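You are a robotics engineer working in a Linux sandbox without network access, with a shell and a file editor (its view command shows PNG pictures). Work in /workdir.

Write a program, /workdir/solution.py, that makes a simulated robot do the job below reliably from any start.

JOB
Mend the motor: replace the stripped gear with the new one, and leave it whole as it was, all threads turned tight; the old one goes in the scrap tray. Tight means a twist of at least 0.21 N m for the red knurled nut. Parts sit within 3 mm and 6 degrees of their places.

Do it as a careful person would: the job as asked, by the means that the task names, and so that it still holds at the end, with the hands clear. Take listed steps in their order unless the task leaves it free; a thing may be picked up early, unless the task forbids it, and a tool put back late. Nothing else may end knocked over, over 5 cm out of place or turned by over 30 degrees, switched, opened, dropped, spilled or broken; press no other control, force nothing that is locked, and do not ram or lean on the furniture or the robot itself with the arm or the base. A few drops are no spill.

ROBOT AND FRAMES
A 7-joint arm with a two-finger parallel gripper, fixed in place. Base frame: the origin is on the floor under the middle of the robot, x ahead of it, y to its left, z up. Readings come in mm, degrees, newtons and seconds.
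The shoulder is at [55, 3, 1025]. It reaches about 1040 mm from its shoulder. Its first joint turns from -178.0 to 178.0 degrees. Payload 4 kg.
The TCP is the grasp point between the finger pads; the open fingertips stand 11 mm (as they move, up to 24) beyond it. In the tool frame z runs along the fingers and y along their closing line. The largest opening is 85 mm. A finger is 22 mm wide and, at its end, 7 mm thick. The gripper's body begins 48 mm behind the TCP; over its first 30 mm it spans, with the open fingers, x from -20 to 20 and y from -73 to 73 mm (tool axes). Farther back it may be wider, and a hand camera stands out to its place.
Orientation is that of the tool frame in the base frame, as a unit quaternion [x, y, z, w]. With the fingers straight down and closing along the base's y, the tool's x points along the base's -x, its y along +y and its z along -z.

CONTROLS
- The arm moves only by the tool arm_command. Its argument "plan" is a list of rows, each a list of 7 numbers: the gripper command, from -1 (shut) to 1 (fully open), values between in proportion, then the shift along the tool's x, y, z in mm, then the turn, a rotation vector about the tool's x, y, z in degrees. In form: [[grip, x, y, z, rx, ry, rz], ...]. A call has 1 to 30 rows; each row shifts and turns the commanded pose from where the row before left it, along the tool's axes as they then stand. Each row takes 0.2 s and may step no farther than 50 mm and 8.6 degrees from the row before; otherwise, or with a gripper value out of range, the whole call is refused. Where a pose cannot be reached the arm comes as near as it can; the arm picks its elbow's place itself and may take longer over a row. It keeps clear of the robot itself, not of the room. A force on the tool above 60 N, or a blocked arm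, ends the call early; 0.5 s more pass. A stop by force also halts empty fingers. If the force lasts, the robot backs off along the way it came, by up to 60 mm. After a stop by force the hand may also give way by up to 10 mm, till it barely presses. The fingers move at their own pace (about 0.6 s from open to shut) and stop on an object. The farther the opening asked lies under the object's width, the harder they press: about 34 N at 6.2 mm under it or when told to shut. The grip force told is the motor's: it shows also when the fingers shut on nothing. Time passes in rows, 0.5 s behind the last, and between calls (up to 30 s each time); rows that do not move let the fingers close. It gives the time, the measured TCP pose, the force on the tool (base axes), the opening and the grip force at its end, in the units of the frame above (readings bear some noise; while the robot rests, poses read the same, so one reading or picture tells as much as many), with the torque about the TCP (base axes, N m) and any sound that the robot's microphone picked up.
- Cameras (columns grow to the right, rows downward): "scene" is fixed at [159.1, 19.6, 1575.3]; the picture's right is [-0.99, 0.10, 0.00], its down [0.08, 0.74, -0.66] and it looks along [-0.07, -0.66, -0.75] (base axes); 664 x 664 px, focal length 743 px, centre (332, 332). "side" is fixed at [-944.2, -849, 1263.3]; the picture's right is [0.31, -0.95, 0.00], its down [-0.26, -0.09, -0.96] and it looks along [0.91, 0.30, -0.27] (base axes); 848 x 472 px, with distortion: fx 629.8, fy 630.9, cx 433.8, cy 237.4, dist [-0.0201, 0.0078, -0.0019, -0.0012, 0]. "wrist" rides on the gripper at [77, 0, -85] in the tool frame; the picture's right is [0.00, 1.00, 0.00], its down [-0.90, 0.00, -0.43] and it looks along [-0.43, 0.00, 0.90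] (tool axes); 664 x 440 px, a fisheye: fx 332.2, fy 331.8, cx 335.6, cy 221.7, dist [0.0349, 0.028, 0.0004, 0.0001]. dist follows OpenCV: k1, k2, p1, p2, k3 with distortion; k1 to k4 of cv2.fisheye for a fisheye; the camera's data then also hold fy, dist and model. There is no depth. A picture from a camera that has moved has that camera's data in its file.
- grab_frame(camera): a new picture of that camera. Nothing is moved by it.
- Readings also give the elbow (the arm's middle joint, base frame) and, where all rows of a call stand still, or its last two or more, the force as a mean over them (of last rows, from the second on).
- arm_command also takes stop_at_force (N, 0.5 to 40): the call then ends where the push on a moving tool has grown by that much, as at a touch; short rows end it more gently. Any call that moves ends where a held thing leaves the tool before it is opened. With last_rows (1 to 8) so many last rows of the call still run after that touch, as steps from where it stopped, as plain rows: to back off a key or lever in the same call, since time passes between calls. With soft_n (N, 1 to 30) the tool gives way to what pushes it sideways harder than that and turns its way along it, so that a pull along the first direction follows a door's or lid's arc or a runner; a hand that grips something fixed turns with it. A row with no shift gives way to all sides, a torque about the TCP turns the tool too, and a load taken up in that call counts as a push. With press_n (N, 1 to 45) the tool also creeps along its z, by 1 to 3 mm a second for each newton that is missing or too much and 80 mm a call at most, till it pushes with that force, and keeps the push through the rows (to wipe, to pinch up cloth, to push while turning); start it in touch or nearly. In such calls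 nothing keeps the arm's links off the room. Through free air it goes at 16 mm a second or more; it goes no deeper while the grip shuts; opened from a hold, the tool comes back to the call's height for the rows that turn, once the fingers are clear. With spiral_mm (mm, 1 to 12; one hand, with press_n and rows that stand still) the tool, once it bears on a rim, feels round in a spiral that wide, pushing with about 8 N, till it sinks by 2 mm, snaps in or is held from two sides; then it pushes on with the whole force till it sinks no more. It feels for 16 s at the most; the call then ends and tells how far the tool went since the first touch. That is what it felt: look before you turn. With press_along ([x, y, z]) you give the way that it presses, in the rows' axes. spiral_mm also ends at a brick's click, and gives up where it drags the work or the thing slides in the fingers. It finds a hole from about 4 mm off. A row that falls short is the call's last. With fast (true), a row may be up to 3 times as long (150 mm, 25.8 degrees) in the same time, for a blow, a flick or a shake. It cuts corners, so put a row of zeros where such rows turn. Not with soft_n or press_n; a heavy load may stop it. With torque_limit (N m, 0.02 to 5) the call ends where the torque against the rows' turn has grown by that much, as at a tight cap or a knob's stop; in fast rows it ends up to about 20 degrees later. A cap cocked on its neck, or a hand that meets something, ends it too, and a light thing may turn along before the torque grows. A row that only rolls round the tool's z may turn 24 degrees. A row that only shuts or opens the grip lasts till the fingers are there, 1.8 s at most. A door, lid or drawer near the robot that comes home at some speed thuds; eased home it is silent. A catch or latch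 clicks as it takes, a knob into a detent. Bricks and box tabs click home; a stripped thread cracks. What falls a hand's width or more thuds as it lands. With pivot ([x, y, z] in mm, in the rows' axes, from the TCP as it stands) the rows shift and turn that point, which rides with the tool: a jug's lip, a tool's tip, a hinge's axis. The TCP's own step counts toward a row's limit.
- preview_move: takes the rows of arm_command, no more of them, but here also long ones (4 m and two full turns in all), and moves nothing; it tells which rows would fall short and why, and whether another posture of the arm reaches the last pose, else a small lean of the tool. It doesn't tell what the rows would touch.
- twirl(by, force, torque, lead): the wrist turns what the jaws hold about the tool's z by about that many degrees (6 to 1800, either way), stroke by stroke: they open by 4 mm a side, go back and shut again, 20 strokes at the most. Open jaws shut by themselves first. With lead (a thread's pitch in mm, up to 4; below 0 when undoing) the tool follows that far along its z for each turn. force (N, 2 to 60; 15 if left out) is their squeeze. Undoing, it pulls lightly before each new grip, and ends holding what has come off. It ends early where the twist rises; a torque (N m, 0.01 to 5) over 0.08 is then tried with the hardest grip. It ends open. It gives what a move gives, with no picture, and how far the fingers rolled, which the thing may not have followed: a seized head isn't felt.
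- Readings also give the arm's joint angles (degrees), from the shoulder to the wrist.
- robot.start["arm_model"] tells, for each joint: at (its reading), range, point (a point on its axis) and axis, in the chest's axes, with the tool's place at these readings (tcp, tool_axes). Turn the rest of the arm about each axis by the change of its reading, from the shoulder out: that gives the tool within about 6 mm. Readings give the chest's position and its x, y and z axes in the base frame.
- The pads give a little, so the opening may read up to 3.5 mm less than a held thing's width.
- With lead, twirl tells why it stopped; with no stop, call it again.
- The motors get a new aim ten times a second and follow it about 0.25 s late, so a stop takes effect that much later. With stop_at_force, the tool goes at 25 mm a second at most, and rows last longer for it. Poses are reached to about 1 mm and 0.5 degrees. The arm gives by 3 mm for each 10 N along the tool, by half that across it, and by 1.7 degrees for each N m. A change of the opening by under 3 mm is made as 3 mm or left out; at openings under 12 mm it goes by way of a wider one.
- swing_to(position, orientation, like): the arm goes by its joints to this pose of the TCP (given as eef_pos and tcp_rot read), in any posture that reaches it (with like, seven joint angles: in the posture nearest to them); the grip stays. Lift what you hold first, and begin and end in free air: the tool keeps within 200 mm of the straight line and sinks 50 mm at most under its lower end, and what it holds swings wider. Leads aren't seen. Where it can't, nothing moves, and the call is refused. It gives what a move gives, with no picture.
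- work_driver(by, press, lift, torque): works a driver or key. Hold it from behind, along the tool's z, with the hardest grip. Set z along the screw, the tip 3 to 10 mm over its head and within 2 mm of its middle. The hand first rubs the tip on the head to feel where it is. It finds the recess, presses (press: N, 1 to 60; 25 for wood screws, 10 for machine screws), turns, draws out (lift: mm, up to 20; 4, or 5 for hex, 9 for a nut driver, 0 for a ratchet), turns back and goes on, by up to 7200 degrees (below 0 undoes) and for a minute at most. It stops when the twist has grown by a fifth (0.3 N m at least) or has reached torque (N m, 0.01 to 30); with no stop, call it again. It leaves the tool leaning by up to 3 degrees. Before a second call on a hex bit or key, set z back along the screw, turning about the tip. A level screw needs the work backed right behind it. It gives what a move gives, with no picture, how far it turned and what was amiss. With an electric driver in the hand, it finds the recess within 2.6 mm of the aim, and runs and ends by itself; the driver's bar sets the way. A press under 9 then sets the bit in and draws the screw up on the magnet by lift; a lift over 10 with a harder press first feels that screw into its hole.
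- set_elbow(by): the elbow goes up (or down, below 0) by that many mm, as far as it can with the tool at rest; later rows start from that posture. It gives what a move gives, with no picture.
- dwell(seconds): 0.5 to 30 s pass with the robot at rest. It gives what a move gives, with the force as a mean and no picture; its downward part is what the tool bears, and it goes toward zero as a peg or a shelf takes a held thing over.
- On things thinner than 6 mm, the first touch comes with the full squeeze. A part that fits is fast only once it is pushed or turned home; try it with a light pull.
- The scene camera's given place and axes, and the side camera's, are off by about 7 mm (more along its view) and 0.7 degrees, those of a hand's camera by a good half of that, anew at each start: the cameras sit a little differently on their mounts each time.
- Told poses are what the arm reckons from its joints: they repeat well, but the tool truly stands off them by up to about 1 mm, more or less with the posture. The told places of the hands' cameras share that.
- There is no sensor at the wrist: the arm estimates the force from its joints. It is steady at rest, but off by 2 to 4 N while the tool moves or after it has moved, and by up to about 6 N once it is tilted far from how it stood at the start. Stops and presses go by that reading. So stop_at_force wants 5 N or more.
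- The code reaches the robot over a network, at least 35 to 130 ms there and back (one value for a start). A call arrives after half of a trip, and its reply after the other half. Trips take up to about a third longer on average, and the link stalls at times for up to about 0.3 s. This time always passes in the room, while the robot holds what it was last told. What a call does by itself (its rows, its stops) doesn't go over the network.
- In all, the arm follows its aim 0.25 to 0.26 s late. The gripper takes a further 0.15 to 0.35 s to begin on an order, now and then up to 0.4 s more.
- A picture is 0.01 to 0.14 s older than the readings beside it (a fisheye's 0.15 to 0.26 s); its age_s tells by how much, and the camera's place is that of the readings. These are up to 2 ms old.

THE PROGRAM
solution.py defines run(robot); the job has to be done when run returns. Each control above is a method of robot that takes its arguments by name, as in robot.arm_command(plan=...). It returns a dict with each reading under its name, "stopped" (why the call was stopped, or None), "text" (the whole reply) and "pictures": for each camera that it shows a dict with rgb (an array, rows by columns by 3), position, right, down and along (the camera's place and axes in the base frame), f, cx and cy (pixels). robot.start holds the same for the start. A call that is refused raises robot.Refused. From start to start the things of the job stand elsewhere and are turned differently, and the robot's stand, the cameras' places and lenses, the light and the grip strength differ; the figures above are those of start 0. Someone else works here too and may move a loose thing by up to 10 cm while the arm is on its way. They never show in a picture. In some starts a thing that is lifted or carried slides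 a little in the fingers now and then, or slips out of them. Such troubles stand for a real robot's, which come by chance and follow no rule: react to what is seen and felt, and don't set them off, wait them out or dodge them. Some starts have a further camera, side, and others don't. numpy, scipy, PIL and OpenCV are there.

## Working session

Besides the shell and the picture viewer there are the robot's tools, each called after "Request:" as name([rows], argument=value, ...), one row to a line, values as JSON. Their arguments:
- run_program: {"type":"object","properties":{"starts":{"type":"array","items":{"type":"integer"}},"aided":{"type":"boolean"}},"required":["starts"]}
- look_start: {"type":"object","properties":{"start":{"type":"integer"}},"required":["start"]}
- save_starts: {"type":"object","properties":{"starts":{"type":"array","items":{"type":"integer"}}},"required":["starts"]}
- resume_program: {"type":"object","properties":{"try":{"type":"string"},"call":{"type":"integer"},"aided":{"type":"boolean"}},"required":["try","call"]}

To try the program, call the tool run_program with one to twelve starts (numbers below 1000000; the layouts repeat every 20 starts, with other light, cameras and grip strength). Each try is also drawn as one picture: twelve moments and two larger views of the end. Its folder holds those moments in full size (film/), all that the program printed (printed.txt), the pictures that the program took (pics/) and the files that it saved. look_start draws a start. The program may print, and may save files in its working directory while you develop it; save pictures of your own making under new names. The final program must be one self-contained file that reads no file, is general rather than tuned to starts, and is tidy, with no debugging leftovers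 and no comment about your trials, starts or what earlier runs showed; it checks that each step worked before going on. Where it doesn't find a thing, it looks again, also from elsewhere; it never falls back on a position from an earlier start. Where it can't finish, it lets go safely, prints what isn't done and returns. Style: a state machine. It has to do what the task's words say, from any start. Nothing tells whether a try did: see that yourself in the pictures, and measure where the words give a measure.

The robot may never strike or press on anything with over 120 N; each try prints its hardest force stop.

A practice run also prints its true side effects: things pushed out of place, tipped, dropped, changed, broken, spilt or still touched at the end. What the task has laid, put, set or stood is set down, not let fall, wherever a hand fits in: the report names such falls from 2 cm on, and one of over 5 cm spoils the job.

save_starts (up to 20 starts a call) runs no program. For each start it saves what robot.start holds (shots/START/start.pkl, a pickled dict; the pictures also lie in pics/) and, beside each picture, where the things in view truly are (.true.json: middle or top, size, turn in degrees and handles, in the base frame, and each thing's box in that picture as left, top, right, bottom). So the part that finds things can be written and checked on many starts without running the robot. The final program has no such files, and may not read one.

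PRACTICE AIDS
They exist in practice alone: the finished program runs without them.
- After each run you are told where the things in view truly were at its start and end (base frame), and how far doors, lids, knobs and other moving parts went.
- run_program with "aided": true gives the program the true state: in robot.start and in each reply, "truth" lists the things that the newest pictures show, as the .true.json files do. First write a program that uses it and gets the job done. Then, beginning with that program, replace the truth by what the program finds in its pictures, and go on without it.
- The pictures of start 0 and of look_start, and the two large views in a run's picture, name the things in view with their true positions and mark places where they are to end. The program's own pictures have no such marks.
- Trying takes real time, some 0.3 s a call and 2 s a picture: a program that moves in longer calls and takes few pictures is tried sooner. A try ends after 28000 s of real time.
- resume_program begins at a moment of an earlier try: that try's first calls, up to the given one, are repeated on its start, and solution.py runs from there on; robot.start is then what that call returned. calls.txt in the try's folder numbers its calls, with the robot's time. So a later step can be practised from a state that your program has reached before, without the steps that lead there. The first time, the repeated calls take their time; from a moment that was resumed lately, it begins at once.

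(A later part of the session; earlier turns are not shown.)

```bash
cd /workdir; cat src/a_vision.py
```

```text
"""Mend the hub motor: swap the stripped gear for the new one and put everything back.

Lengths are in mm, angles in degrees. A heading is the direction in which the wrist camera
stands from the fingers. Heights on the motor are counted from the bench mat.
"""
import itertools
import math
from dataclasses import dataclass, replace
from enum import Enum, auto
from functools import cached_property

import cv2
import numpy as np
from scipy.optimize import least_squares
from scipy.spatial import ConvexHull
from scipy.spatial.transform import Rotation

UP = np.array([0.0, 0.0, 1.0])

BENCH_HEIGHTS = range(670, 821, 15)     # where a bench top is looked for
BOLT_PLACES = ((53, 58), (53, -58), (-53, 58), (-53, -58))
BODY_RADIUS, BODY_TOP = 56.0, 77.0
PIN_CIRCLE, PIN_TOP = 31.0, 84.5
AXLE_RADIUS, AXLE_TOP = 6.0, 123.0
THREAD_PITCH = 1.75
TRAY_FLOOR = 4.0


def wrap(angle, period=360.0):
    return (angle + period / 2) % period - period / 2


def towards(angle):
    angle = np.radians(angle)
    return np.stack([np.cos(angle), np.sin(angle), 0.0 * angle], -1)


def bearing(vector):
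    return math.degrees(math.atan2(vector[1], vector[0]))


def spin(angle):
    return np.array([towards(angle), towards(angle + 90), UP]).T


def at_height(point, z):
    return np.array([point[0], point[1], z], float)


def apart(a, b):
    return np.linalg.norm((np.asarray(a) - b)[..., :2], axis=-1)


def grid(centre, half, step):
    """Points of a level square round `centre`; rows run along y, columns along x."""
    offsets = np.arange(-round(half / step), round(half / step) + 1) * step
    x, y = np.meshgrid(offsets, offsets)
    return centre + np.dstack([x, y, 0 * x])


# ---------------------------------------------------------------- the things and their outlines
# An outline is a set of points on upright walls: rows of x, y, normal x, normal y, lowest z, highest z.

def circle(radius, low, high, count=36, centre=(0, 0, 0), inward=False):
    out = towards(np.arange(count) * 360.0 / count)
    return np.c_[(centre + radius * out)[:, :2], (-out if inward else out)[:, :2],
                 np.full(count, low), np.full(count, high)]


def rectangle(half_x, half_y, low, high):
    along = np.linspace(-0.85, 0.85, 12)
    return np.array([row for s in (-1, 1) for k in along for row in
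                     ([s * half_x, k * half_y, s, 0, low, high], [k * half_x, s * half_y, 0, s, low, high])])


def plate_outline(arms):
    hub = circle(13.0, 0, 16)
    rows = [hub[np.max([hub[:, 2:4] @ towards(angle)[:2] for angle in arms], 0) < 0.9]]
    for angle in arms:
        arm, side = towards(angle), towards(angle + 90)
        eye = circle(8.2, 0, 2.6, 24, PIN_CIRCLE * arm)
        rows += [eye[eye[:, 2:4] @ arm[:2] > -0.7], circle(4.8, 0, 2.6, 12, PIN_CIRCLE * arm, inward=True)]
        rows += [[[*(r * arm + 4.9 * s * side)[:2], *(s * side)[:2], 0, 2.6]] for r in (16, 19, 22) for s in (-1, 1)]
    return np.vstack(rows)


@dataclass(frozen=True, eq=False)
class Thing:
    name: str
    colour: str             # the View channel that is high inside the outline
    outline: np.ndarray
    blob: tuple             # radii of a disc of that colour and of a ring round it that lacks it
    height: float
    radius: float           # of its footprint
    period: float = 0.0     # its symmetry, where its turn matters
    good_fit: float = 0.7
    width: float = 0.0      # between the fingers
    seat: float = 0.0       # height of its underside on the motor
    tip_gap: float = 1.5    # of the fingertips above its underside
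    lying: bool = False     # then the outline holds the points of its two rims


def on_its_side(part, **looks):
    """A round part that lies with its axis along x."""
    rim = part.width / 2 * (towards(np.arange(0, 360, 10.0))[:, ::-1] + UP)
    rims = np.vstack([rim + [side * part.height / 2, 0, 0] for side in (-1, 1)])
    return replace(part, outline=rims, height=part.width, period=180, good_fit=0.75, lying=True, **looks)


NUT = Thing('red nut', 'red', circle(15.45, 0.9, 14.1), (13, 23, 29), 15, 16, width=31, seat=109.5, tip_gap=2)
SLEEVE = Thing('brass sleeve', 'brass', circle(10.1, 0.2, 15.7), (9, 17, 23), 16, 11, width=20, seat=94, tip_gap=2)
PLATE = Thing('retaining plate', 'dark', plate_outline((0, 120, 240)), (11, 20, 26), 16, 39,
              period=120, good_fit=0.5, width=26.5, seat=78, tip_gap=5.5)
OLD_GEAR = Thing('stripped gear', 'brown', circle(11.0, 13, 13, inward=True), (17, 26, 32), 13, 20,
                 width=38, seat=64)
NEW_GEAR = Thing('new gear', 'dark', np.vstack([circle(9.0, 13, 13), circle(6.0, 13, 13, 24, inward=True)]),
                 (9, 12, 17), 13, 20, width=39, seat=64)
TRAY = Thing('scrap tray', 'yellow', rectangle(45, 55, 8, 27), (40, 72, 82), 28, 72, period=180, good_fit=0.55)
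BASE = Thing('base plate', 'blue', rectangle(65, 70, 0, 6), (), 6, 96, period=180)
BOLT = Thing('bolt', 'steel', circle(5.4, 10, 10), (), 10, 6, good_fit=0.75)
LYING = {NUT: on_its_side(NUT), SLEEVE: on_its_side(SLEEVE), OLD_GEAR: on_its_side(OLD_GEAR),
         NEW_GEAR: on_its_side(NEW_GEAR, colour='glare', blob=(9, 24, 30))}
# What is left to go by against the motor's white gears, and between the fingers.
ON_MOTOR = {SLEEVE: replace(SLEEVE, colour='yellow', good_fit=0.55)}
IN_HAND = {**ON_MOTOR, PLATE: replace(PLATE, outline=plate_outline((0,)), good_fit=0.45)}


@dataclass
class Sighting:
    """The middle of a thing's underside, its turn, and how well its outline fits there."""
    position: np.ndarray
    yaw: float = 0.0
    score: float = 0.0
    lying: bool = False


def within(points, seen, half_x, half_y):
    """Whether points lie over a rectangle that is placed and turned like a sighting."""
    return (abs((points - seen.position) @ spin(seen.yaw))[..., :2] < (half_x, half_y)).all(-1)


# ---------------------------------------------------------------- pictures

class View:
    """A picture with its camera's geometry. `mount` is the camera's shift and turn off its told pose.

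    Colours are scaled so that the grey bench mat is 1, 1, 1.
    """

    def __init__(self, picture, mount):
        self.lens, self.mount = picture, mount
        rgb = np.asarray(picture['rgb'], np.float32) + 1
        top, low = rgb.max(2), rgb.min(2)
        grey = (top - low < 0.22 * top) & (top > 0.5 * np.percentile(top, 85))
        self.rgb = rgb / np.median(rgb[grey] if grey.any() else rgb.reshape(-1, 3), axis=0)

    def pose(self, mount=None):
        mount = self.mount if mount is None else mount
        axes = np.array([self.lens['right'], self.lens['down'], self.lens['along']], float).T
        return (self.lens['position'] + axes @ mount[:3],
                axes @ Rotation.from_rotvec(mount[3:], degrees=True).as_matrix())

    @property
    def eye(self):
        return self.pose()[0]

    def project(self, points, mount=None):
        eye, axes = self.pose(mount)
        x, y, z = np.moveaxis((np.asarray(points, float) - eye) @ axes, -1, 0)
        if self.lens.get('model') == 'fisheye':
            r = np.hypot(x, y) + 1e-9
            angle = np.arctan2(r, z)
            scale = angle * np.polyval([*self.lens['dist'][3::-1], 1.0], angle ** 2) / r
        else:
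            scale = 1 / np.maximum(z, 1e-3)
        return np.stack([self.lens['cx'] + self.lens['f'] * x * scale,
                         self.lens['cy'] + self.lens.get('fy', self.lens['f']) * y * scale], -1)

    def slide(self, point, z):
        """The point at height z that appears where `point` does."""
        ray = point - self.eye
        return point + ray * (z - point[..., 2:]) / ray[..., 2:]

    def sample(self, channel, points):
        """A channel's values where these points (two leading axes) appear; 0 outside the picture."""
        pixels = np.clip(self.project(points), -10, 1e4).astype(np.float32)
        return cv2.remap(getattr(self, channel), pixels[..., 0], pixels[..., 1], cv2.INTER_LINEAR)

    def _tint(self, formula):
        return 1.5 * np.maximum(formula(*np.moveaxis(self.rgb, -1, 0)), 0) / (self.rgb.max(2) + 0.5)

    @cached_property
    def red(self):
        return self._tint(lambda r, g, b: r - g - abs(g - b))

    @cached_property
    def yellow(self):
        return self._tint(lambda r, g, b: np.minimum(r, g) - b)

    @cached_property
    def glare(self):
        level = np.clip(100 * self.rgb.mean(2), 1, 255)
        return np.clip(1.2 * (level / cv2.medianBlur(level.astype(np.uint8), 61) - 1.08), 0, 0.3)

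    @cached_property
    def brass(self):
        return np.maximum(self.yellow, self.glare)

    @cached_property
    def brown(self):
        return self._tint(lambda r, g, b: 2 * np.min([r - g, 2 * (g - b), 2 * r - 3 * g + b], 0))

    @cached_property
    def blue(self):
        return self._tint(lambda r, g, b: 2 * (b - r))

    @cached_property
    def steel(self):
        return 0.25 * self.rgb.mean(2) - self.blue

    @cached_property
    def dark(self):
        return -0.7 * np.log(self.rgb.mean(2) + 0.25)

    @cached_property
    def bare(self):
        """1 where the picture shows smooth grey mat."""
        rgb = cv2.GaussianBlur(self.rgb, (0, 0), 1.2)
        level = rgb.mean(2)
        slope = np.hypot(*np.gradient(np.log(level)))
        bare = (np.ptp(rgb, axis=2) < 0.1 * level + 0.02) & (slope < 0.035) & (level > 0.4) & (level < 1.35)
        return cv2.erode(bare.astype(np.float32), np.ones((3, 3)))


def silhouette(view, thing, position, yaw):
    """The outline as the camera sees it: points from the thing's middle, and their outward normals."""
    if thing.lying:
        rims = view.slide(position + thing.outline @ spin(yaw).T, position[2] + thing.height / 2) - position
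        corners = rims[ConvexHull(rims[:, :2]).vertices]
        sides = np.roll(corners, -1, 0) - corners
        lengths = np.linalg.norm(sides, axis=1)
        way = np.linspace(0, lengths.sum(), 40, endpoint=False)
        index = np.searchsorted(lengths.cumsum(), way, 'right')
        along = (sides / lengths[:, None])[index]
        return corners[index] + along * (way - (lengths.cumsum() - lengths)[index])[:, None], np.cross(along, UP)
    turn = spin(yaw)[:2, :2]
    points, normals = thing.outline[:, :2] @ turn.T, thing.outline[:, 2:4] @ turn.T
    wall_in_view = (((view.eye - position)[:2] - points) * normals).sum(1) > 0
    z = np.where(wall_in_view, thing.outline[:, 4], thing.outline[:, 5])
    return np.c_[points, z], np.c_[normals, 0 * z]


def seek(views, thing, guess, reach, step=1.5, any_turn=False):
    """The place within `reach` of a guess where the thing's colour steps most across its outline."""
    places = grid(guess.position, reach, step).reshape(-1, 1, 3)
    turns = [0.0]
    if thing.period:
        limit, turn_step = thing.period / 2 if any_turn else 10, math.degrees(1.5 * step / thing.radius)
        turns = np.linspace(-limit, limit, 2 * math.ceil(limit / turn_step) + 1)
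    best = replace(guess, score=-math.inf)
    for turn in turns:
        scores = 0
        for view in views:
            points, normals = silhouette(view, thing, guess.position, guess.yaw + turn)
            inner, outer = (view.sample(thing.colour, places + points + gap * normals) for gap in (-step, step))
            scores = scores + (inner - outer).mean(1) / len(views)
        if scores.max() > best.score:
            best = Sighting(places[scores.argmax(), 0], guess.yaw + turn, float(scores.max()))
    return best


def fit(views, thing, guess, reach=5.0, free_height=False):
    """Fit a thing's outline to the edges near a guess. The score is the share of it that is found."""
    found = seek(views, thing, guess, reach)
    position, yaw, bleed = found.position, found.yaw, 0.0
    stiffness = np.diag([1e-3] * 4 + [1e3 if free_height and len(views) == 1 else 2.0])
    for span in (2.4, 1.8, 1.4, 1.4):
        offsets = np.arange(-span, span + 0.01, 0.1)
        slopes, misses, strengths = [], [], []
        for view in views:
            points, normals = silhouette(view, thing, position, yaw)
            lines = (position + points)[:, None] + (bleed + offsets)[:, None] * normals[:, None]
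            inner, outer = (view.sample(thing.colour, lines + gap * normals[:, None]) for gap in (-0.5, 0.5))
            steps = cv2.GaussianBlur(inner - outer, (7, 1), 1.5)
            peak = steps.argmax(1)
            rays = position + points - view.eye
            slopes.append(np.c_[normals[:, :2], free_height * (rays * normals).sum(1) / -rays[:, 2],
                                np.radians(np.cross(points, normals)[:, 2]), np.ones(len(points))])
            misses.append(offsets[peak])
            strengths.append(steps.max(1) * (peak > 0) * (peak < len(offsets) - 1))
        slopes, misses, strengths = np.vstack(slopes), np.concatenate(misses), np.concatenate(strengths)
        weights = trust = np.clip(strengths / max(0.5 * np.percentile(strengths, 75), 0.05) - 0.3, 0, 1)
        for _ in range(6):
            change = np.linalg.solve(slopes.T * weights @ slopes + stiffness, slopes.T * weights @ misses)
            rest = misses - slopes @ change
            weights = trust / (1 + (rest / 0.5) ** 2)
        position, yaw, bleed = position + change[:3], yaw + change[3], np.clip(bleed + change[4], -1.0, 1.2)
    pixel = np.linalg.norm(position - views[0].eye) / views[0].lens['f']
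    return Sighting(position, yaw, float(np.mean((trust > 0.2) & (abs(rest) < max(0.6, pixel)))), thing.lying)


def blobs(views, thing, centre, half, step=2.0, count=12, allowed=None):
    """The places, level with `centre`, where a patch of the thing's colour and size stands out in all views."""
    places = grid(centre, half, step)
    core, inner, outer = thing.blob
    r = apart(grid(np.zeros(3), outer, step), np.zeros(3))
    disc, ring = r <= core, (r >= inner) & (r <= outer)
    kernel = (disc / disc.sum() - ring / ring.sum()).astype(np.float32)
    response = np.min([cv2.filter2D(view.sample(thing.colour, places), -1, kernel) for view in views], 0)
    peaks = (response >= cv2.dilate(response, np.ones_like(kernel, np.uint8))) & (response > 0.07)
    if allowed is not None:
        peaks &= allowed(places)
    order = np.argsort(-response[peaks])[:count]
    return [Sighting(place, 0.0, float(score)) for place, score in zip(places[peaks][order], response[peaks][order])]


def ring_mean(view, channel, centre, radius):
    return float(view.sample(channel, centre + radius * towards(np.arange(0, 360, 15.0))[None]).mean())


def matches(view, thing, seen):
    """Whether a fitted outline is that thing; both gears have the same bearing, so their colour decides."""
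    if thing is NEW_GEAR and ring_mean(view, 'brown', seen.position + thing.height * UP, 14) > 0.25:
        return False
    return seen.score >= thing.good_fit


def spot(views, thing, centre, half, allowed=None, free_height=False):
    """Every thing of this kind that stands or lies about level with `centre`, the best fit first."""
    step, found = 3.0 if thing is TRAY else 2.0, []
    for shape in filter(None, (thing, LYING.get(thing))):
        for blob in blobs(views, shape, centre + 0.75 * shape.height * UP, half, allowed=allowed):
            guess = seek(views, shape, Sighting(at_height(blob.position, centre[2])), 4 * step, step, any_turn=True)
            seen = fit(views, shape, guess, 3, free_height)
            if matches(views[0], shape, seen):
                found.append(seen)
    return sorted(found, key=lambda seen: -seen.score)


# ---------------------------------------------------------------- the motor and the bench

def spot_motor(view, centre, half, heights):
    """The foot of the motor: a red nut at the right height over a blue base plate. None if there is none."""
    best = Sighting(None, 0.0, 0.04)
    rise = NUT.seat + 0.75 * NUT.height
    for nut in blobs([view], NUT, at_height(centre, np.mean(heights) + rise), half, 3.0, count=8):
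        for z in heights:
            foot = at_height(view.slide(nut.position, z + rise), z)
            base = seek([view], BASE, Sighting(foot), 9, 3.0, any_turn=True)
            if base.score * nut.score > best.score:
                best = replace(base, score=base.score * nut.score)
    return None if best.position is None else best


def landmarks(base):
    """The four bolts and the nut, each with its place on a motor whose foot is sighted at `base`."""
    bolts = [(BOLT, base.position + spin(base.yaw) @ [x, y, 0]) for x, y in BOLT_PLACES]
    return bolts + [(NUT, base.position + NUT.seat * UP)]


def adjust(views, base, mount, rough, known_height):
    """The motor's pose and camera's mount that fit the landmarks best. The score counts those that agree."""
    marks = []
    for view in views:
        local = seek([view], BASE, base, 28, 2.0) if rough else base
        for index, (thing, place) in enumerate(landmarks(local)):
            seen = fit([view], thing, Sighting(place), 12 if rough else 4)
            middle = thing.outline[0, 4:].mean() * UP
            if seen.score >= thing.good_fit:
                marks.append((view, index, middle, view.project(seen.position + middle)))

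    def errors(x):
        places = landmarks(Sighting(x[6:9], x[9]))
        misses = [view.project(places[index][1] + middle, x[:6]) - pixel for view, index, middle, pixel in marks]
        return np.concatenate(misses + [x[:3] / 15, x[3:6] / 1.5, [known_height * 10 * (x[8] - base.position[2])]])

    result = least_squares(errors, np.r_[mount, base.position, base.yaw], loss='soft_l1', f_scale=0.5)
    agreeing = (np.linalg.norm(result.fun[:2 * len(marks)].reshape(-1, 2), axis=1) < 1.2).sum()
    return Sighting(result.x[6:9], result.x[9], agreeing), result.x[:6]


def calibrate(views, base, mount, known_height=False):
    """Refine the motor's pose, and in place the camera's mount, so that all views agree. None if they don't."""
    turns = (0,) if known_height else (0, 90)   # the base plate is so nearly square that either may be right
    base, mount[:] = max((adjust(views, replace(base, yaw=base.yaw + turn), mount, True, known_height)
                          for turn in turns), key=lambda result: result[0].score)
    base, mount[:] = adjust(views, base, mount, False, known_height)
    return base if base.score >= 2 * len(views) + 2 else None


def spot_stripped_gear(views, foot):
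    """The direction from the axle to the brown gear, or None."""
    def brownness(angle):
        top = foot + PIN_CIRCLE * towards(angle) + (OLD_GEAR.seat + OLD_GEAR.height) * UP
        return np.mean([ring_mean(view, 'brown', top, 14) - ring_mean(view, 'brown', top, 8) for view in views])

    angle = max(range(0, 360, 2), key=brownness)
    return float(angle) if brownness(angle) > 0.1 else None


class Bench:
    """A map round the motor of where the mat is bare, kept up to date from the wrist camera."""
    HALF, STEP = 450, 3.0
    FINGER_ROW = 25     # the fingers show from about this many rows under the picture's centre on

    def __init__(self, motor):
        self.motor, self.foot = motor, motor.position
        self.cells = grid(self.foot, self.HALF, self.STEP)
        self.from_axle = apart(self.cells, self.foot)
        self.bare = np.zeros(self.from_axle.shape, bool)
        self.once_mat = self.from_axle < BASE.radius

    def update(self, view, held=None):
        """Take over what a view shows of the mat. `held` is the middle and radius of a part in the fingers."""
        pixels = view.project(self.cells)
        seen = ((pixels > 2).all(-1) & (pixels[..., 0] < view.rgb.shape[1] - 3)
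                & (pixels[..., 1] < view.lens['cy'] + self.FINGER_ROW)
                & (apart(self.cells, view.eye) < 1.3 * (view.eye[2] - self.foot[2])))
        blockers = [(self.foot + z * UP, r) for z, r in ((30, 58), (55, 58), (80, 55), (100, 25), (120, 22))]
        for centre, radius in blockers + ([held] if held else []):
            share = (centre[2] - self.foot[2]) / (view.eye[2] - self.foot[2])
            seen &= apart(self.cells + share * (view.eye - self.cells), centre) > radius
        self.bare[seen] = view.sample('bare', self.cells)[seen] > 0.5
        self.once_mat |= self.mat()

    def _distance_to(self, mask):
        return self.STEP * cv2.distanceTransform((~mask).astype(np.uint8), cv2.DIST_L2, 5)

    def _at(self, values, points):
        index = np.clip(np.round((points - self.cells[0, 0])[..., :2] / self.STEP).astype(int), 0, len(values) - 1)
        return values[index[..., 1], index[..., 0]]

    def mat(self):
        """The bare cells that belong to the mat round the motor; small specks count as bare."""
        _, labels, stats, _ = cv2.connectedComponentsWithStats((~self.bare).astype(np.uint8))
        bare = self.bare | (stats[labels, cv2.CC_STAT_AREA] < 12)
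        _, labels = cv2.connectedComponents(bare.astype(np.uint8), connectivity=4)
        return bare & np.isin(labels, labels[bare & (self.from_axle > 75) & (self.from_axle < 115)])

    def room(self, points):
        """How far the bare mat reaches round each point."""
        return self._at(self._distance_to(~self.mat()), points)

    def near_mat(self, points):
        return self._at(self._distance_to(self.mat()), points) < 70

    def was_free(self, points):
        return self._at(self._distance_to(self.once_mat), points) < 12

    def clearance_gauge(self, known, target=None, radius=0.0):
        """A function that tells how near points come, sideways, to anything as high, other than a target.

        Apart from the motor and the `known` things, what isn't bare mat is taken to be as high as a tray,
        and to rise like a leaning card away from the mat.
        """
        flat = self.mat() | (self.from_axle < BASE.radius + 6)
        if target is not None:
            flat |= apart(self.cells, target) < radius + 14
        if TRAY in known:
            flat |= within(self.cells, known[TRAY], 45 + 14, 55 + 14)
        heights = np.where(flat, 0, np.maximum(TRAY.height, 1.8 * self._distance_to(flat)))
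        for thing, seen in known.items():
            if thing is TRAY:
                heights[within(self.cells, seen, 47, 57) & ~within(self.cells, seen, 41, 51)] = TRAY.height
            else:
                heights[apart(self.cells, seen.position) < thing.width / 2 + 2] = thing.height
        heights[within(self.cells, self.motor, 68, 73)] = BOLT.height
        for reach, top in ((BODY_RADIUS, BODY_TOP - 15), (BODY_RADIUS - 5, BODY_TOP),
                           (PIN_CIRCLE + 4, PIN_TOP), (AXLE_RADIUS + 4, AXLE_TOP)):
            heights[self.from_axle < reach] = top
        levels = np.arange(0, 250, 10)
        distances = np.dstack([self._distance_to(heights > level) - self._distance_to(heights <= level)
                               for level in levels])

        def gauge(points):
            layer = np.clip((points[:, 2] - self.foot[2] - 3) // 10, 0, len(levels) - 1).astype(int)
            return float(self._at(distances, points)[np.arange(len(points)), layer].min())

        return gauge
```

```bash
cd /workdir; cat src/b_arm.py; cat dev/wrap.py
```

```text
# ---------------------------------------------------------------- the arm

class Trouble(Exception):
    """A step didn't work as it should."""


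def attitude(heading, lean=0.0):
    """The tool's axes with the fingers down, or leaning out towards the heading."""
    return spin(heading) @ np.diag([1.0, -1.0, -1.0]) @ Rotation.from_euler('y', lean, degrees=True).as_matrix()


def fingertip(opening):
    """How far the fingertips stand beyond the TCP; they swing on links."""
    return math.sqrt(57.15 ** 2 - (opening / 2 - 4.9) ** 2) - 32.65


def hand_points(opening):
    """Points on the hull of the hand, its camera and the wrist, in the tool frame."""
    half, tip = opening / 2, fingertip(opening)
    layers = [(11, half + 8, tip), (14, half + 18, tip - 25), (20, min(half + 36, 73), tip - 45), (20, 73, -78)]
    points = [[i * x, j * y, z] for x, y, z in layers for i in (-1, 0, 1) for j in (-1, -0.75, 0.75, 1)]
    points += [[x, y, -66] for x in (60, 80, 100) for y in (-20, 0, 20)]
    for radius, z in ((40, -78), (42, -110), (47, -140), (47, -175), (47, -210)):
        points += list(radius * towards(np.arange(0, 360, 30.0)) + z * UP)
    return np.array(points, float)


class Arm:
    """Moves in absolute terms. Rows add up on the commanded pose, so that pose (the aim) is kept here too."""
    WRIST_REACH, WRIST_TO_TCP = 712.0, 309.5
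    ROLL_LIMIT = 170.0

    def __init__(self, robot):
        self.robot = robot
        self.shoulder = np.array(robot.start['chest position']) + [*robot.start['arm_model']['point'][0][:2], 0]
        self.holding, self.held_width = None, 0.0
        self.read(robot.start)
        self.opening = self.width
        self.aim_at_rest()

    def read(self, reply):
        self.position = np.array(reply['eef_pos'], float)
        self.axes = Rotation.from_quat(reply['tcp_rot']).as_matrix()
        self.width, self.last_joint = reply['width'], reply['joint angles'][6]
        return reply['stopped'] or ''

    def aim_at_rest(self):
        self.aim, self.aim_axes = self.position.copy(), self.axes.copy()

    def azimuth(self, point):
        return bearing(point - self.shoulder)

    @property
    def heading(self):
        """The aimed heading, counted on through full turns as the wrist's last joint goes."""
        middle = self.azimuth(self.aim) + self.last_joint
        return middle + wrap(bearing(self.aim_axes[:, 1]) + 90 - middle)

    @property
    def lean(self):
        return math.degrees(math.asin(self.aim_axes[:, 2] @ towards(self.heading)))

    def reaches(self, position, heading=0.0, lean=0.0):
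        wrist = position - self.WRIST_TO_TCP * attitude(heading, lean)[:, 2]
        return np.linalg.norm(wrist - self.shoulder) < self.WRIST_REACH and apart(position, self.shoulder) > 250

    def within_reach(self, position, heading, lean=0.0):
        """That position, or the first one on the way from there to the shoulder that the arm reaches."""
        inward = -towards(self.azimuth(position))
        return next((position + k * inward for k in range(0, 300, 5)
                     if self.reaches(position + k * inward, heading, lean)), position)

    def run(self, rows, **guard):
        """Run rows of shift and turn at the present opening. Tells whether the guard stopped them."""
        grip = float(np.clip(self.opening / 42.5 - 1, -1, 1))
        for first in range(0, len(rows), 30):
            plan, start = [[grip, *map(float, row)] for row in rows[first:first + 30]], self.aim
            stopped = self.read(self.robot.arm_command(plan=plan, **guard))
            for row in plan:
                self.aim = self.aim + self.aim_axes @ row[1:4]
                self.aim_axes = self.aim_axes @ Rotation.from_rotvec(row[4:], degrees=True).as_matrix()
            touched = "row's line" in stopped and 'stop_at_force' in guard
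            if touched:
                way = self.aim - start
                self.aim = start + way * ((self.position - start) @ way) / (way @ way)
            elif stopped:
                self.aim_at_rest()
            if self.holding and self.width < 0.7 * self.held_width:
                lost, self.holding = self.holding, None
                raise Trouble(f'the {lost.name} slipped out of the fingers')
            if touched or (stopped and 'torque_limit' in guard):
                return True
            if stopped:
                raise Trouble(stopped)
        return False

    def move(self, position, heading=None, lean=None, step=45.0, **guard):
        """Go straight to a pose, turning the way that keeps the wrist within its range."""
        old_heading, old_lean = self.heading, self.lean
        if heading is None:
            heading = old_heading
        else:
            choices = [h for h in heading + 360.0 * np.arange(-3, 4)
                       if abs(h - self.azimuth(position)) < self.ROLL_LIMIT + 20]
            heading = min(choices, key=lambda h: abs(h - old_heading))
        lean = old_lean if lean is None else lean
        askew = Rotation.from_matrix(attitude(old_heading, old_lean).T @ self.aim_axes).as_rotvec(degrees=True)
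        turn = math.hypot(heading - old_heading, lean - old_lean) + np.linalg.norm(askew)
        count = max(1, math.ceil(np.linalg.norm(position - self.aim) / step), math.ceil(turn / 8))
        rows, axes = [], self.aim_axes
        for share in np.arange(1, count + 1) / count:
            then = (attitude(old_heading + share * (heading - old_heading), old_lean + share * (lean - old_lean))
                    @ Rotation.from_rotvec((1 - share) * askew, degrees=True).as_matrix())
            rows.append([*axes.T @ (position - self.aim) / count,
                         *Rotation.from_matrix(axes.T @ then).as_rotvec(degrees=True)])
            axes = then
        if self.run(rows, **guard):
            return True
        if np.linalg.norm(self.position - position) > 12:
            self.aim_at_rest()
            raise Trouble('the arm fell short of its aim')
        return False

    def rise(self, z, step=45.0):
        if self.aim[2] < z - 0.1:
            self.move(at_height(self.aim, z), step=step)

    def lower(self, z, force=8.0, step=3.0):
        """Go straight down until something is touched. Tells whether it was."""
        return self.move(at_height(self.aim, z), step=step, stop_at_force=force)

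    def settle(self, position):
        """Take out what friction leaves between the aimed and the true position."""
        for _ in range(3):
            if abs(self.position - position).max() < 0.35:
                break
            self.aim = self.aim + 0.8 * (self.position - self.aim)
            self.move(position)

    def grip(self, opening):
        self.opening = opening
        self.run([[0] * 6])

    def hold(self, part):
        self.holding, self.held_width = part, self.width

    def release(self, opening):
        self.holding = None
        self.grip(opening)

    def roll(self, angle, rise=0.0, step=23.9, **guard):
        """Turn anticlockwise, seen from above, about the fingers."""
        count = max(1, math.ceil(abs(angle) / step))
        return self.run([[0, 0, -rise / count, 0, 0, -angle / count]] * count, **guard)

    def tug(self):
        """Pull lightly on what is gripped. Tells whether it comes along; if not, the pull is taken back."""
        z = self.position[2]
        self.move(at_height(self.aim, z + 5), step=2.6)
        if self.position[2] > z + 2.5:
            return True
        self.move(at_height(self.aim, z))
        return False

    def tighten(self, torque):
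        """Screw down what stands between the fingers. Tells whether the twist rose to that torque."""
        stopped = self.read(self.robot.twirl(by=720, force=15, torque=torque, lead=THREAD_PITCH))
        self.aim_at_rest()
        self.opening = self.width
        return 'torque' in stopped

    def photograph(self, camera):
        self.read(self.robot.dwell(seconds=0.5))
        return self.robot.grab_frame(camera=camera)['pictures'][camera]


# ================= development wrapper (not part of the final program)
import pickle as _pk, traceback as _tb, builtins as _bi, time as _time
_LOG = open('log.txt', 'w', buffering=1)
def _log(*a): _bi.print(*a, file=_LOG)
def _r(x, n=1): return np.round(np.array(x, float), n).tolist()
_NAMES = {NUT: 'red knurled nut', SLEEVE: 'brass axle sleeve', PLATE: 'black retaining plate', NEW_GEAR: 'new gear', OLD_GEAR: 'stripped gear', TRAY: 'scrap tray'}
DROP = 0; MAXDROPS = 5; DROPPED = ('red nut', 'brass sleeve', 'retaining plate', 'new gear', 'stripped gear')
_rng = np.random.default_rng()
class _Proxy:
    drops = 0
    def __init__(s, r): s.r = r; s.start = r.start; s.Refused = r.Refused; s.n = 0; s.m = None; s.last = r.start; s.truth = None
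    def true(s, part):
        for t in s.truth or []:
            if t['name'] == _NAMES.get(part):
                if 'centre' not in t: return np.array(t['top'], float) - 4 * UP, t['yaw'], 0
                c = np.array(t['centre'], float) - UP * part.height / 2
                if part is PLATE: c = c + 7.9 * towards(t['yaw'] + 90)
                return c, t['yaw'], t['tilt']
    def __getattr__(s, name):
        def call(**kw):
            drop = None
            if DROP and name == 'arm_command' and s.m.arm.holding and len(kw) == 1 and s.drops < MAXDROPS and s.m.arm.holding.name in DROPPED:
                for i, row in enumerate(kw['plan']):
                    if _rng.random() < DROP * np.linalg.norm(row[1:4]): drop = i; break
            if drop is not None:
                s.drops += 1; part = s.m.arm.holding; g = (part.width + 12) / 42.5 - 1
                s.r.arm_command(plan=([[g if i >= drop - 1 else r[0], *r[1:]] for i, r in enumerate(kw['plan'][:drop + 3])] + [[g, 0, 0, 0, 0, 0, 0]] * 3)[:30]); s.n += 1
                kw = dict(plan=[[-1, 0, 0, 0, 0, 0, 0]])
            o = getattr(s.r, name)(**kw); s.n += 1
            if drop is not None:
                o['stopped'] = 'the held thing left the tool (injected)'
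                s.truth = o.get('truth') or s.truth; t = s.true(part)
                _log('DROP', part.name, 'row', drop, 'tcp', _r(np.array(o['eef_pos']) - s.m.foot, 0), 'landed', t and (_r(t[0] - s.m.foot, 0), 'r %.0f' % apart(t[0], s.m.foot), 'tilt', t[2]))
            if o.get('truth') is not None: s.truth = o['truth']
            if name == 'grab_frame':
                d = dict(o['pictures'][kw['camera']]); d.update(eef=np.array(s.last['eef_pos']), quat=s.last['tcp_rot'], truth=o.get('truth'), width=s.last['width'], mount=s.m.mount.copy(), foot=None if s.m.motor is None else s.m.foot.copy(), front=s.m.front)
                d['rgb'] = cv2.imencode('.png', d['rgb'])[1]
                _pk.dump(d, open('p%03d.pkl' % s.n, 'wb')); _log('  ', s.n, 'PIC', kw['camera']); return o
            s.last = o
            if name == 'dwell': return o
            extra = ''
            if s.m.arm.holding and s.true(s.m.arm.holding):
                c, y, t = s.true(s.m.arm.holding); extra = 'HELD %s y%.0f t%s' % (_r((c - o['eef_pos']) @ Rotation.from_quat(o['tcp_rot']).as_matrix()), y, t)
            snd = [l for l in o['text'].split('\n') if l.startswith(('sound', 'heard', 'micro', 'fingers rolled'))]
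            _log('  ', s.n, name[:3], len(kw.get('plan', [])), 'G' if len(kw) > 1 else '', o['time_s'], o['eef_pos'], 'F', o['ft_force'], 'Tz', o['wrist_torque'][2], 'w', o['width'], 'j', round(o['joint angles'][2]), round(o['joint angles'][6]), (o['stopped'] or '')[:60], extra, *snd)
            return o
        return call
def _fmt(v):
    if isinstance(v, Sighting): return 'S(%s y%.1f s%.2f%s)' % (_r(v.position), v.yaw, v.score, ' LYING' * v.lying)
    if isinstance(v, Grip): return 'Grip(%s y%.1f d%.1f %s)' % (_r(v.offset), v.yaw, v.depth, v.clear)
    if isinstance(v, Thing): return v.name
    if isinstance(v, View): return 'view'
    if isinstance(v, (list, tuple)): return '(' + ', '.join(map(_fmt, v)) + ')'
    if isinstance(v, (np.ndarray, float)): return str(_r(v))
    return str(v)
def run(robot):
    global print
    px = _Proxy(robot); m = Mender(px); px.m = m
    def print(*a):
        _log('PRINT', *a)
        if not str(a[0]).startswith('the ') or 'slid' in a[0] or 'high' in a[0]: _bi.print(px.n, *a)
    def trace(name, state):
        f = getattr(m, name)
        def g(*a, **k):
            if state: _log('STATE', name, m.steps and (m.part.name, m.goal.name), 'tries', m.tries, 'cpu %.0f' % _time.process_time())
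            out = f(*a, **k)
            if not state:
                t = a and isinstance(a[0], Thing) and px.true(a[0])
                _log(' >', name, _fmt(a), '->', _fmt(out), 'TRUE ' + _fmt(t) if t else '')
            if name == 'survey': _log('CAL', _fmt(m.motor), _r(m.mount, 2), 'front', m.front, _fmt(px.true(NUT)), {k.name: _fmt(v) for k, v in m.last.items() if k in (TRAY, NEW_GEAR)})
            return out
        setattr(m, name, g)
    for st in State:
        if st is not State.END: trace(st.name.lower(), True)
    for n in ('on_peg', 'confirm', 'astray', 'place_of', 'see_in_hand', 'plan', 'parking_spot', 'touch_nut'): trace(n, False)
    try: m.run()
    except Exception: _log(_tb.format_exc()); _bi.print('EXC', _tb.format_exc()[-600:])
```

```bash
cd /workdir; sed -n 1,420p src/c_job.py
```

```text
# ---------------------------------------------------------------- the job

class Place(Enum):
    MOTOR = 'on the motor'
    MAT = 'on the mat'
    TRAY = 'in the scrap tray'
    ASTRAY = 'astray'


class State(Enum):
    FIND_MOTOR = auto()
    SURVEY = auto()
    LOCATE = auto()
    GRASP = auto()
    UNSCREW = auto()
    PARK = auto()
    SCRAP = auto()
    INSTALL = auto()
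    SCREW = auto()
    TIGHTEN = auto()
    RECOVER = auto()
    END = auto()


GEARS = (OLD_GEAR, NEW_GEAR)
STEPS = ((NUT, Place.MAT), (SLEEVE, Place.MAT), (PLATE, Place.MAT), (OLD_GEAR, Place.TRAY),
         (NEW_GEAR, Place.MOTOR), (PLATE, Place.MOTOR), (SLEEVE, Place.MOTOR), (NUT, Place.MOTOR),
         (OLD_GEAR, Place.TRAY))

TRAVEL = 173.0          # TCP above the mat, for looking and for the empty hand
HEADROOM = 9.0          # of a carried part over what it passes
CLOSE_LOOK = 55.0       # TCP above a grasp for the last look
STROKE = 239.0          # of the wrist, per grip on the nut
TIGHT = 0.35            # N m: the 0.21 asked for, and a margin for the error of the arm's estimate
TIP_UP = 70.0           # a lying part is turned so far; when let go, it settles on its face
TRIES_PER_STEP = 12
# Corrections to try when a part doesn't go on: along the heading, across it, and of its turn.
NUDGES = ((0, 0, 0), (0, 0, 0), (1.5, 0, 2.5), (-1.5, 0, -2.5), (0, 1.5, 5), (0, -1.5, -5), (3, 0, 0), (-3, 0, 0))


def peg_top(part):
    return PIN_TOP if part in GEARS else AXLE_TOP


@dataclass
class Grip:
    """How a part sits in the fingers: its underside's middle in the tool frame, and its turn from the heading."""
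    offset: np.ndarray
    yaw: float = 0.0
    depth: float = 0.0      # how much higher its apparent size puts it
    lean: float = 0.0       # of the tool, at which it is to be set down
    clear: bool = False     # whether a picture showed it well


class Mender:
    """The state machine. A step ends only when LOCATE sees its part where the step wants it."""

    def __init__(self, robot):
        self.robot, self.arm = robot, Arm(robot)
        self.mount = np.zeros(6)
        self.motor = self.bench = self.view = self.front = self.nut_touch = self.grip = None
        self.steps, self.tries, self.redone = list(STEPS), 0, False
        self.last = {}              # where each thing was last seen or put
        self.blocked = []           # headings at which the fingers didn't get at the present part
        self.turn_to_go = 0.0       # of the nut, down to where it was tight
        self.nut_tight = self.gear_set_down = False

    def run(self):
        state = State.FIND_MOTOR
        while state is not State.END:
            try:
                state = getattr(self, state.name.lower())()
            except (Trouble, self.robot.Refused) as trouble:
                print(f'{state.name}: {trouble}')
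                state = self.again(State.RECOVER)
        self.finish()

    def again(self, state):
        """Count a try at the present step, and give up after too many."""
        self.tries += 1
        return state if self.tries < TRIES_PER_STEP else State.END

    # ------------------------------------------------------------ looking

    @property
    def part(self):
        return self.steps[0][0]

    @property
    def goal(self):
        return self.steps[0][1]

    @property
    def foot(self):
        return self.motor.position

    def above(self, point, height=TRAVEL):
        return at_height(point, self.foot[2] + height)

    def seat(self, part):
        """Where a part belongs on the motor."""
        peg = self.foot + (PIN_CIRCLE * towards(self.front) if part in GEARS else 0)
        return Sighting(peg + part.seat * UP, self.front)

    def travel(self, position, heading, lean=0.0):
        """Go up to the travel height, then over to a position at least as high."""
        self.arm.rise(self.foot[2] + TRAVEL)
        self.arm.move(self.arm.within_reach(position, heading, lean), heading, lean)

    def carry(self, tcp, heading, lean=0.0):
        """Take the held part over to where `tcp` is, no higher than what it passes demands."""
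        arm = self.arm
        nearest = apart(np.linspace(arm.aim, tcp, 40), self.foot).min()
        top = AXLE_TOP if nearest < 65 or lean or abs(arm.lean) > 5 else PIN_TOP if nearest < 125 else TRAY.height
        self.lift(top, step=20)
        arm.move(at_height(tcp, arm.aim[2]), heading, lean)

    def lift(self, top, step):
        """Raise the held part until it clears that height."""
        self.arm.rise(self.foot[2] + top + HEADROOM + np.linalg.norm(self.grip.offset), step)

    def porch(self):
        """A place before the motor by way of which a gear passes the axle and the other gears."""
        return at_height(self.foot + 80 * towards(self.front), self.arm.aim[2])

    def others(self, part):
        """The last sightings of all loose things but one."""
        return {thing: seen for thing, seen in self.last.items() if thing is not part}

    def look(self):
        view = View(self.arm.photograph('wrist'), self.mount)
        if self.bench and self.arm.position[2] > self.foot[2] + TRAVEL - 20:
            held = self.arm.holding
            self.bench.update(view, held and (self.arm.position + self.arm.axes @ self.grip.offset + 8 * UP, held.radius + 6))
        return view

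    def look_from(self, position, heading, lean=0.0):
        self.travel(position, heading, lean)
        return self.look()

    def lookouts(self):
        """Poses from which the mat is seen: before the motor, behind it, and to either side."""
        near = self.motor.yaw + 90 * round((bearing(self.arm.shoulder - self.foot) - self.motor.yaw) / 90)
        ahead, aside = towards(near), towards(near + 90)
        return [(self.above(self.foot + 90 * ahead, 295), near, 0.0),
                (self.above(self.foot + 20 * ahead, 240), near + 180, 15.0),
                (self.above(self.foot + 40 * ahead + 110 * aside, 270), near + 135, 10.0),
                (self.above(self.foot + 40 * ahead - 110 * aside, 270), near - 135, 10.0),
                (self.above(self.foot + 150 * ahead - 150 * aside, 295), near, 0.0)]

    def on_mat(self, view, thing, centre, half):
        """What a view shows of a thing standing on or by the mat round `centre`, the likeliest first."""
        seen = spot([view], thing, self.above(centre, 0), half, self.bench.near_mat)
        seen = [s for s in seen if apart(s.position, self.foot) > BODY_RADIUS + 5]
        return sorted(seen, key=lambda s: apart(s.position, centre) / 1000 - s.score)

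    def confirm(self, thing, guess):
        """Follow a guess from the travel height until a look from right above agrees with it."""
        for _ in range(4):
            tcp, heading, lean, _ = self.plan(thing, guess)
            self.view = self.look_from(self.above(tcp), heading, lean)
            seen = self.on_mat(self.view, thing, guess.position, 140)
            if not seen:
                return None
            guess, shift = seen[0], apart(seen[0].position, guess.position)
            if shift < 10:
                return guess
        return None

    def on_peg(self, part):
        """The part on its axle or pin, at whatever height, or None."""
        seat, shape = self.seat(part), ON_MOTOR.get(part, part)
        view = self.look_from(self.above(self.foot + 30 * towards(self.front)), self.front)
        tries = [seek([view], shape, replace(seat, position=seat.position + z * UP), 1.5, any_turn=True)
                 for z in np.arange(0, peg_top(part) - part.seat + 2, 3.0)]
        seen = fit([view], shape, max(tries, key=lambda s: s.score), 1.5)
        ray, miss = (seen.position - view.eye), (seat.position - seen.position)[:2]
        on_line = seen.position + ray * (miss @ ray[:2]) / (ray[:2] @ ray[:2])
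        if not matches(view, shape, seen) or apart(on_line, seat.position) > 2.5:
            return None
        return replace(seen, position=at_height(seat.position, max(on_line[2], seat.position[2])))

    def astray(self, part, centre):
        """A part that rests on or against something, from two views that fix its height."""
        turn = -math.copysign(70, wrap(self.front - self.arm.azimuth(self.foot)))
        views = [self.look_from(self.above(centre, TRAVEL + 25), self.front + k * turn) for k in (0, 1)]
        taken = [self.foot + PIN_CIRCLE * towards(self.front + a) for a in (120, 240)] * (part is NEW_GEAR)
        taken += [seen.position for thing, seen in self.others(part).items()
                  if thing is not TRAY and apart(seen.position, self.foot) > BODY_RADIUS]
        found = [seen for z in range(0, int(AXLE_TOP) + 8, 8)
                 for seen in spot(views, part, self.above(centre, z), 120, self.bench.near_mat, free_height=True)]
        if not found and part in LYING:
            found = [replace(blob, position=blob.position - part.height / 2 * UP) for z in range(10, 32, 3)
                     for blob in blobs(views, LYING[part], self.above(centre, z), 120, allowed=self.bench.was_free)
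                     if blob.score > 0.14 and apart(blob.position, self.foot) > BODY_RADIUS + 5]
        found = [seen for seen in found if all(apart(seen.position, place) > 12 for place in taken)]
        return max(found, key=lambda seen: seen.score, default=None)

    def find(self, thing):
        """Look where the thing last was, then over the whole mat, then on and against other things."""
        last = self.last.get(thing)
        centre = last.position if last else self.foot
        if last and apart(centre, self.foot) < BODY_RADIUS + 5:
            seen = self.on_peg(thing)
        else:
            seen = last and self.confirm(thing, last)
        for pose in self.lookouts():
            if not seen:
                guesses = self.on_mat(self.look_from(*pose), thing, centre, 400)
                seen = next(filter(None, (self.confirm(thing, guess) for guess in guesses[:2])), None)
        for place in (centre, self.foot)[:1 + (apart(centre, self.foot) > 40)]:
            if not seen and thing is not TRAY:
                seen = self.astray(thing, place)
        if not seen:
            self.tries += 3
            raise Trouble(f'the {thing.name} is nowhere to be seen')
        self.remember(thing, seen)
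        return seen

    def remember(self, thing, seen):
        """Keep a sighting; of the turns that look alike, take the one nearest to the turn it had."""
        if thing.period and thing in self.last:
            seen.yaw = self.last[thing].yaw + wrap(seen.yaw - self.last[thing].yaw, thing.period)
        self.last[thing] = seen

    def pegged(self, part, seen):
        return apart(seen.position, self.seat(part).position) < 3

    def place_of(self, part, seen):
        if self.pegged(part, seen):
            seated = seen.position[2] < self.seat(part).position[2] + 3.5
            aligned = not part.period or abs(wrap(seen.yaw - self.front, part.period)) < 5
            return Place.MOTOR if seated and aligned else Place.ASTRAY
        if seen.position[2] > self.foot[2] + 1:
            return Place.ASTRAY
        for tray in spot([self.view], TRAY, seen.position, 160):
            if within(seen.position, tray, 42, 52):
                self.last[TRAY] = tray
                self.last[part] = replace(seen, position=self.view.slide(seen.position, self.foot[2] + TRAY_FLOOR))
                return Place.TRAY
        return Place.MAT

    def see_in_hand(self, expected):
        """Measure how the held part sits in the fingers, taking its height in them to be as expected."""
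        arm, view = self.arm, self.look()
        shape = IN_HAND.get(self.part, self.part)
        nearest_arm = arm.heading + wrap(expected.yaw, PLATE.period)
        seen = fit([view], shape, Sighting(arm.position + arm.axes @ expected.offset, nearest_arm), 9)
        if seen.score < shape.good_fit:
            return replace(expected, clear=False)
        depth = fit([view], shape, seen, 1.5, free_height=True).position[2] - seen.position[2]
        yaw = expected.yaw + seen.yaw - nearest_arm if shape.period else 0.0
        return Grip((seen.position - arm.position) @ arm.axes, yaw, depth, clear=True)

    # ------------------------------------------------------------ planning

    def plan(self, thing, seen):
        """The TCP, heading, lean and clearance with which to take a thing, or to put the old gear in the tray."""
        part = OLD_GEAR if thing is TRAY else thing
        gauge = self.bench.clearance_gauge(self.others(thing), seen.position, thing.radius)
        hull, azimuth = hand_points(part.width + 14), self.arm.azimuth(seen.position)
        wanted = self.stroke_start(-1) if part is NUT and self.goal is Place.MOTOR else self.front
        period = LYING[part].period if seen.lying else thing.period
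        headings = seen.yaw + np.arange(0, 360, period) if period else wanted + np.arange(0, 360, 15)
        options = []
        for heading, lean in itertools.product(headings, (-25, -15, 45) if seen.lying else (0, 12, 19, 26, 33)):
            axes = attitude(heading, lean)
            if seen.lying:
                tips = seen.position + part.width / 2 * UP + 4.5 * axes[:, 2]
            else:
                tips = seen.position + (part.tip_gap + 11 * math.sin(math.radians(lean))) * UP
            tcp = tips - fingertip(part.width) * axes[:, 2]
            clearance = gauge(tcp + hull @ axes.T)
            cost = (1000 * (not self.arm.reaches(self.above(tcp), heading, lean)) - 6 * min(clearance, 12)
                    + (20 + lean) * (lean > 0) + 0.05 * abs(wrap(heading - wanted))
                    + 40 * sum(abs(wrap(heading - other, 180)) < 20 for other in self.blocked)
                    + max(0, abs(wrap(heading - azimuth)) - self.arm.ROLL_LIMIT))
            options.append((cost, (tcp, heading, lean, clearance)))
        return min(options, key=lambda option: option[0])[1]

    def stroke_start(self, sense):
        """The heading from which a stroke on the nut goes anticlockwise (1) or clockwise (-1)."""
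        return self.arm.azimuth(self.foot) - sense * STROKE / 2

    def parking_spot(self, part, heading, lean):
        """A place near the motor's front where the part and the hand have room, and the upright hand reaches."""
        places = grid(self.foot, 260, 10).reshape(-1, 3)
        room = self.bench.room(places)
        cost = apart(places, self.foot + 110 * towards(self.front)) + 8 * np.maximum(0, part.radius + 32 - room)
        hull = hand_points(part.width + 14) @ attitude(heading, lean).T + fingertip(part.width) * UP
        gauge = self.bench.clearance_gauge(self.others(part))
        for index in np.argsort(cost):
            place = places[index]
            if (room[index] > part.radius + 8 and self.arm.reaches(self.above(place, TRAVEL + 30))
                    and gauge(place + hull) > 12):
                return place
        raise Trouble('there is no free place on the mat')

    # ------------------------------------------------------------ states

    def find_motor(self):
        arm = self.arm
        home, height = arm.azimuth(arm.position), max(arm.position[2], BENCH_HEIGHTS[-1] + 260)
        for swing in (None, 45, -45, -90, 90):
            if swing is not None:
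                arm.move(at_height(arm.shoulder + 400 * towards(home + swing), height), home + swing + 150, 0.0)
            for camera in ('scene', 'wrist'):
                rough = spot_motor(View(arm.photograph(camera), np.zeros(6)), arm.shoulder, 900, BENCH_HEIGHTS)
                if rough:
                    self.motor = rough
                    self.motor = spot_motor(self.look_from(*self.lookouts()[0]), rough.position, 150, BENCH_HEIGHTS)
                if self.motor:
                    return State.SURVEY
        raise Trouble('the motor is nowhere to be seen')

    def survey(self):
        """Fix the motor's pose and the camera's mount from several sides and by touch; map the mat."""
        def refine(known_height=False):
            self.motor = calibrate(views, self.motor, self.mount, known_height)
            if not self.motor:
                raise Trouble('the views of the motor disagree')

        self.mount[:] = 0
        views = [self.look_from(*pose) for pose in self.lookouts()[:2]]
        refine()
        near = self.lookouts()[0][1]
        turn = -math.copysign(90, wrap(near - self.arm.azimuth(self.foot)))
        views += [self.look_from(self.above(self.foot, TRAVEL - 5), near + k * turn) for k in (2, 1, 0)]
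        refine()
        self.front = spot_stripped_gear(views, self.foot)
        if self.front is None:
            raise Trouble('no stripped gear is to be seen on the motor')
        self.nut_touch = self.touch_nut()
        self.motor.position[2] = self.nut_touch - NUT.seat - NUT.height
        refine(known_height=True)
        self.last = {part: self.seat(part) for part in (NUT, SLEEVE, PLATE, OLD_GEAR)}
        plate = fit(views[2:], PLATE, self.seat(PLATE), 1.5)
        self.front = plate.yaw if abs(plate.yaw - self.front) < 6 else self.front
        self.bench = Bench(self.motor)
        for view in views:
            self.bench.update(view)
        for thing in (NEW_GEAR, TRAY):
            seen = [s for view in views for s in self.on_mat(view, thing, self.foot, 350)]
            if seen:
                self.last[thing] = max(seen, key=lambda s: s.score)
        return State.LOCATE

    def touch_nut(self):
        """The height of the nut's top, felt with the shut fingers."""
        top = self.foot[2] + NUT.seat + NUT.height + fingertip(10)
        self.arm.rise(top + 14)
        self.arm.opening = 0
        self.arm.move(at_height(self.foot, top + 14), self.front, 0.0)
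        if not self.arm.lower(top - 16, force=6, step=2):
            raise Trouble('the nut was not felt')
        z = self.arm.position[2] - fingertip(10)
        self.arm.rise(top + 14)
        return z

    def locate(self):
        self.arm.opening = 70
        part, goal = self.steps[0]
        if self.place_of(part, self.find(part)) is goal and self.finished():
            print(f'the {part.name} is {goal.value}')
            self.steps, self.tries, self.blocked = self.steps[1:], 0, []
            return State.LOCATE if self.steps else State.END
        if goal is Place.TRAY:
            self.gear_set_down = False
            self.find(TRAY)
        return self.again(State.GRASP)

    def finished(self):
        """A nut in its place has yet to be tight; a gear that fell into the tray is laid anew if there is room."""
        if self.goal is Place.TRAY:
            return self.gear_set_down or self.tries > 5 or self.plan(OLD_GEAR, self.last[OLD_GEAR])[3] < 0
        return self.nut_tight or self.steps[0] != (NUT, Place.MOTOR)

    def grasp(self):
        arm, part, seen = self.arm, self.part, self.last[self.part]
        pegged, on_mat = self.pegged(part, seen), seen.position[2] < self.foot[2] + TRAY_FLOOR + 1
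        arm.opening = part.width + (11 if pegged else 14)
        if pegged:
            seat = self.seat(part).position
            seen.position = seat if seen.position[2] < seat[2] + 3.5 else seen.position
            tip_gap = -1.5 if part is OLD_GEAR else part.tip_gap
            tcp, lean = seen.position + (tip_gap + fingertip(part.width)) * UP, 0.0
            heading = self.front + (wrap(seen.yaw - self.front, part.period) if part.period else 0)
            if part is NUT:
                heading = self.stroke_start(-1 if self.goal is Place.MOTOR else 1)
        else:
            tcp, heading, lean, _ = self.plan(part, seen)
        self.travel(self.above(tcp), heading, lean)
        if on_mat and seen.score >= part.good_fit:
            arm.move(tcp + CLOSE_LOOK * UP)
            closer = [s for s in spot([self.look()], part, seen.position, 60) if apart(s.position, seen.position) < 12]
            if not closer:
                return State.LOCATE
            self.remember(part, closer[0])
            first, seen = seen, closer[0]
            period = (LYING[part] if seen.lying else part).period
            turn = wrap(seen.yaw - first.yaw, period) if period else 0.0
            if seen.lying != first.lying or abs(turn) > 15:
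                return self.again(State.GRASP)
            tcp, heading = tcp + seen.position - first.position, heading + turn
            arm.move(tcp + 25 * UP, heading)
        short = arm.position[2] - tcp[2] if arm.lower(tcp[2], force=12, step=5) else 0.0
        if short > part.height - part.tip_gap - 4.5:
            self.blocked.append(heading)
            raise Trouble(f'the fingers were stopped above the {part.name}')
        arm.settle(tcp + (short + 1.5) * (short > 1) * UP)
        arm.grip(0)
        if arm.width < 2 * AXLE_RADIUS + 0.5:
            raise Trouble(f'the fingers missed the {part.name}')
        square = abs(arm.width - part.width) < 3 and short < 3 and not seen.lying
        self.grip = Grip((seen.position - arm.position) @ arm.axes, wrap(seen.yaw - heading) * bool(part.period), lean=lean)
        if seen.lying:
            self.grip.lean -= math.copysign(TIP_UP, lean)
            self.grip.offset += part.width / 2 * UP @ arm.axes - 12 * UP @ attitude(0, self.grip.lean)
```

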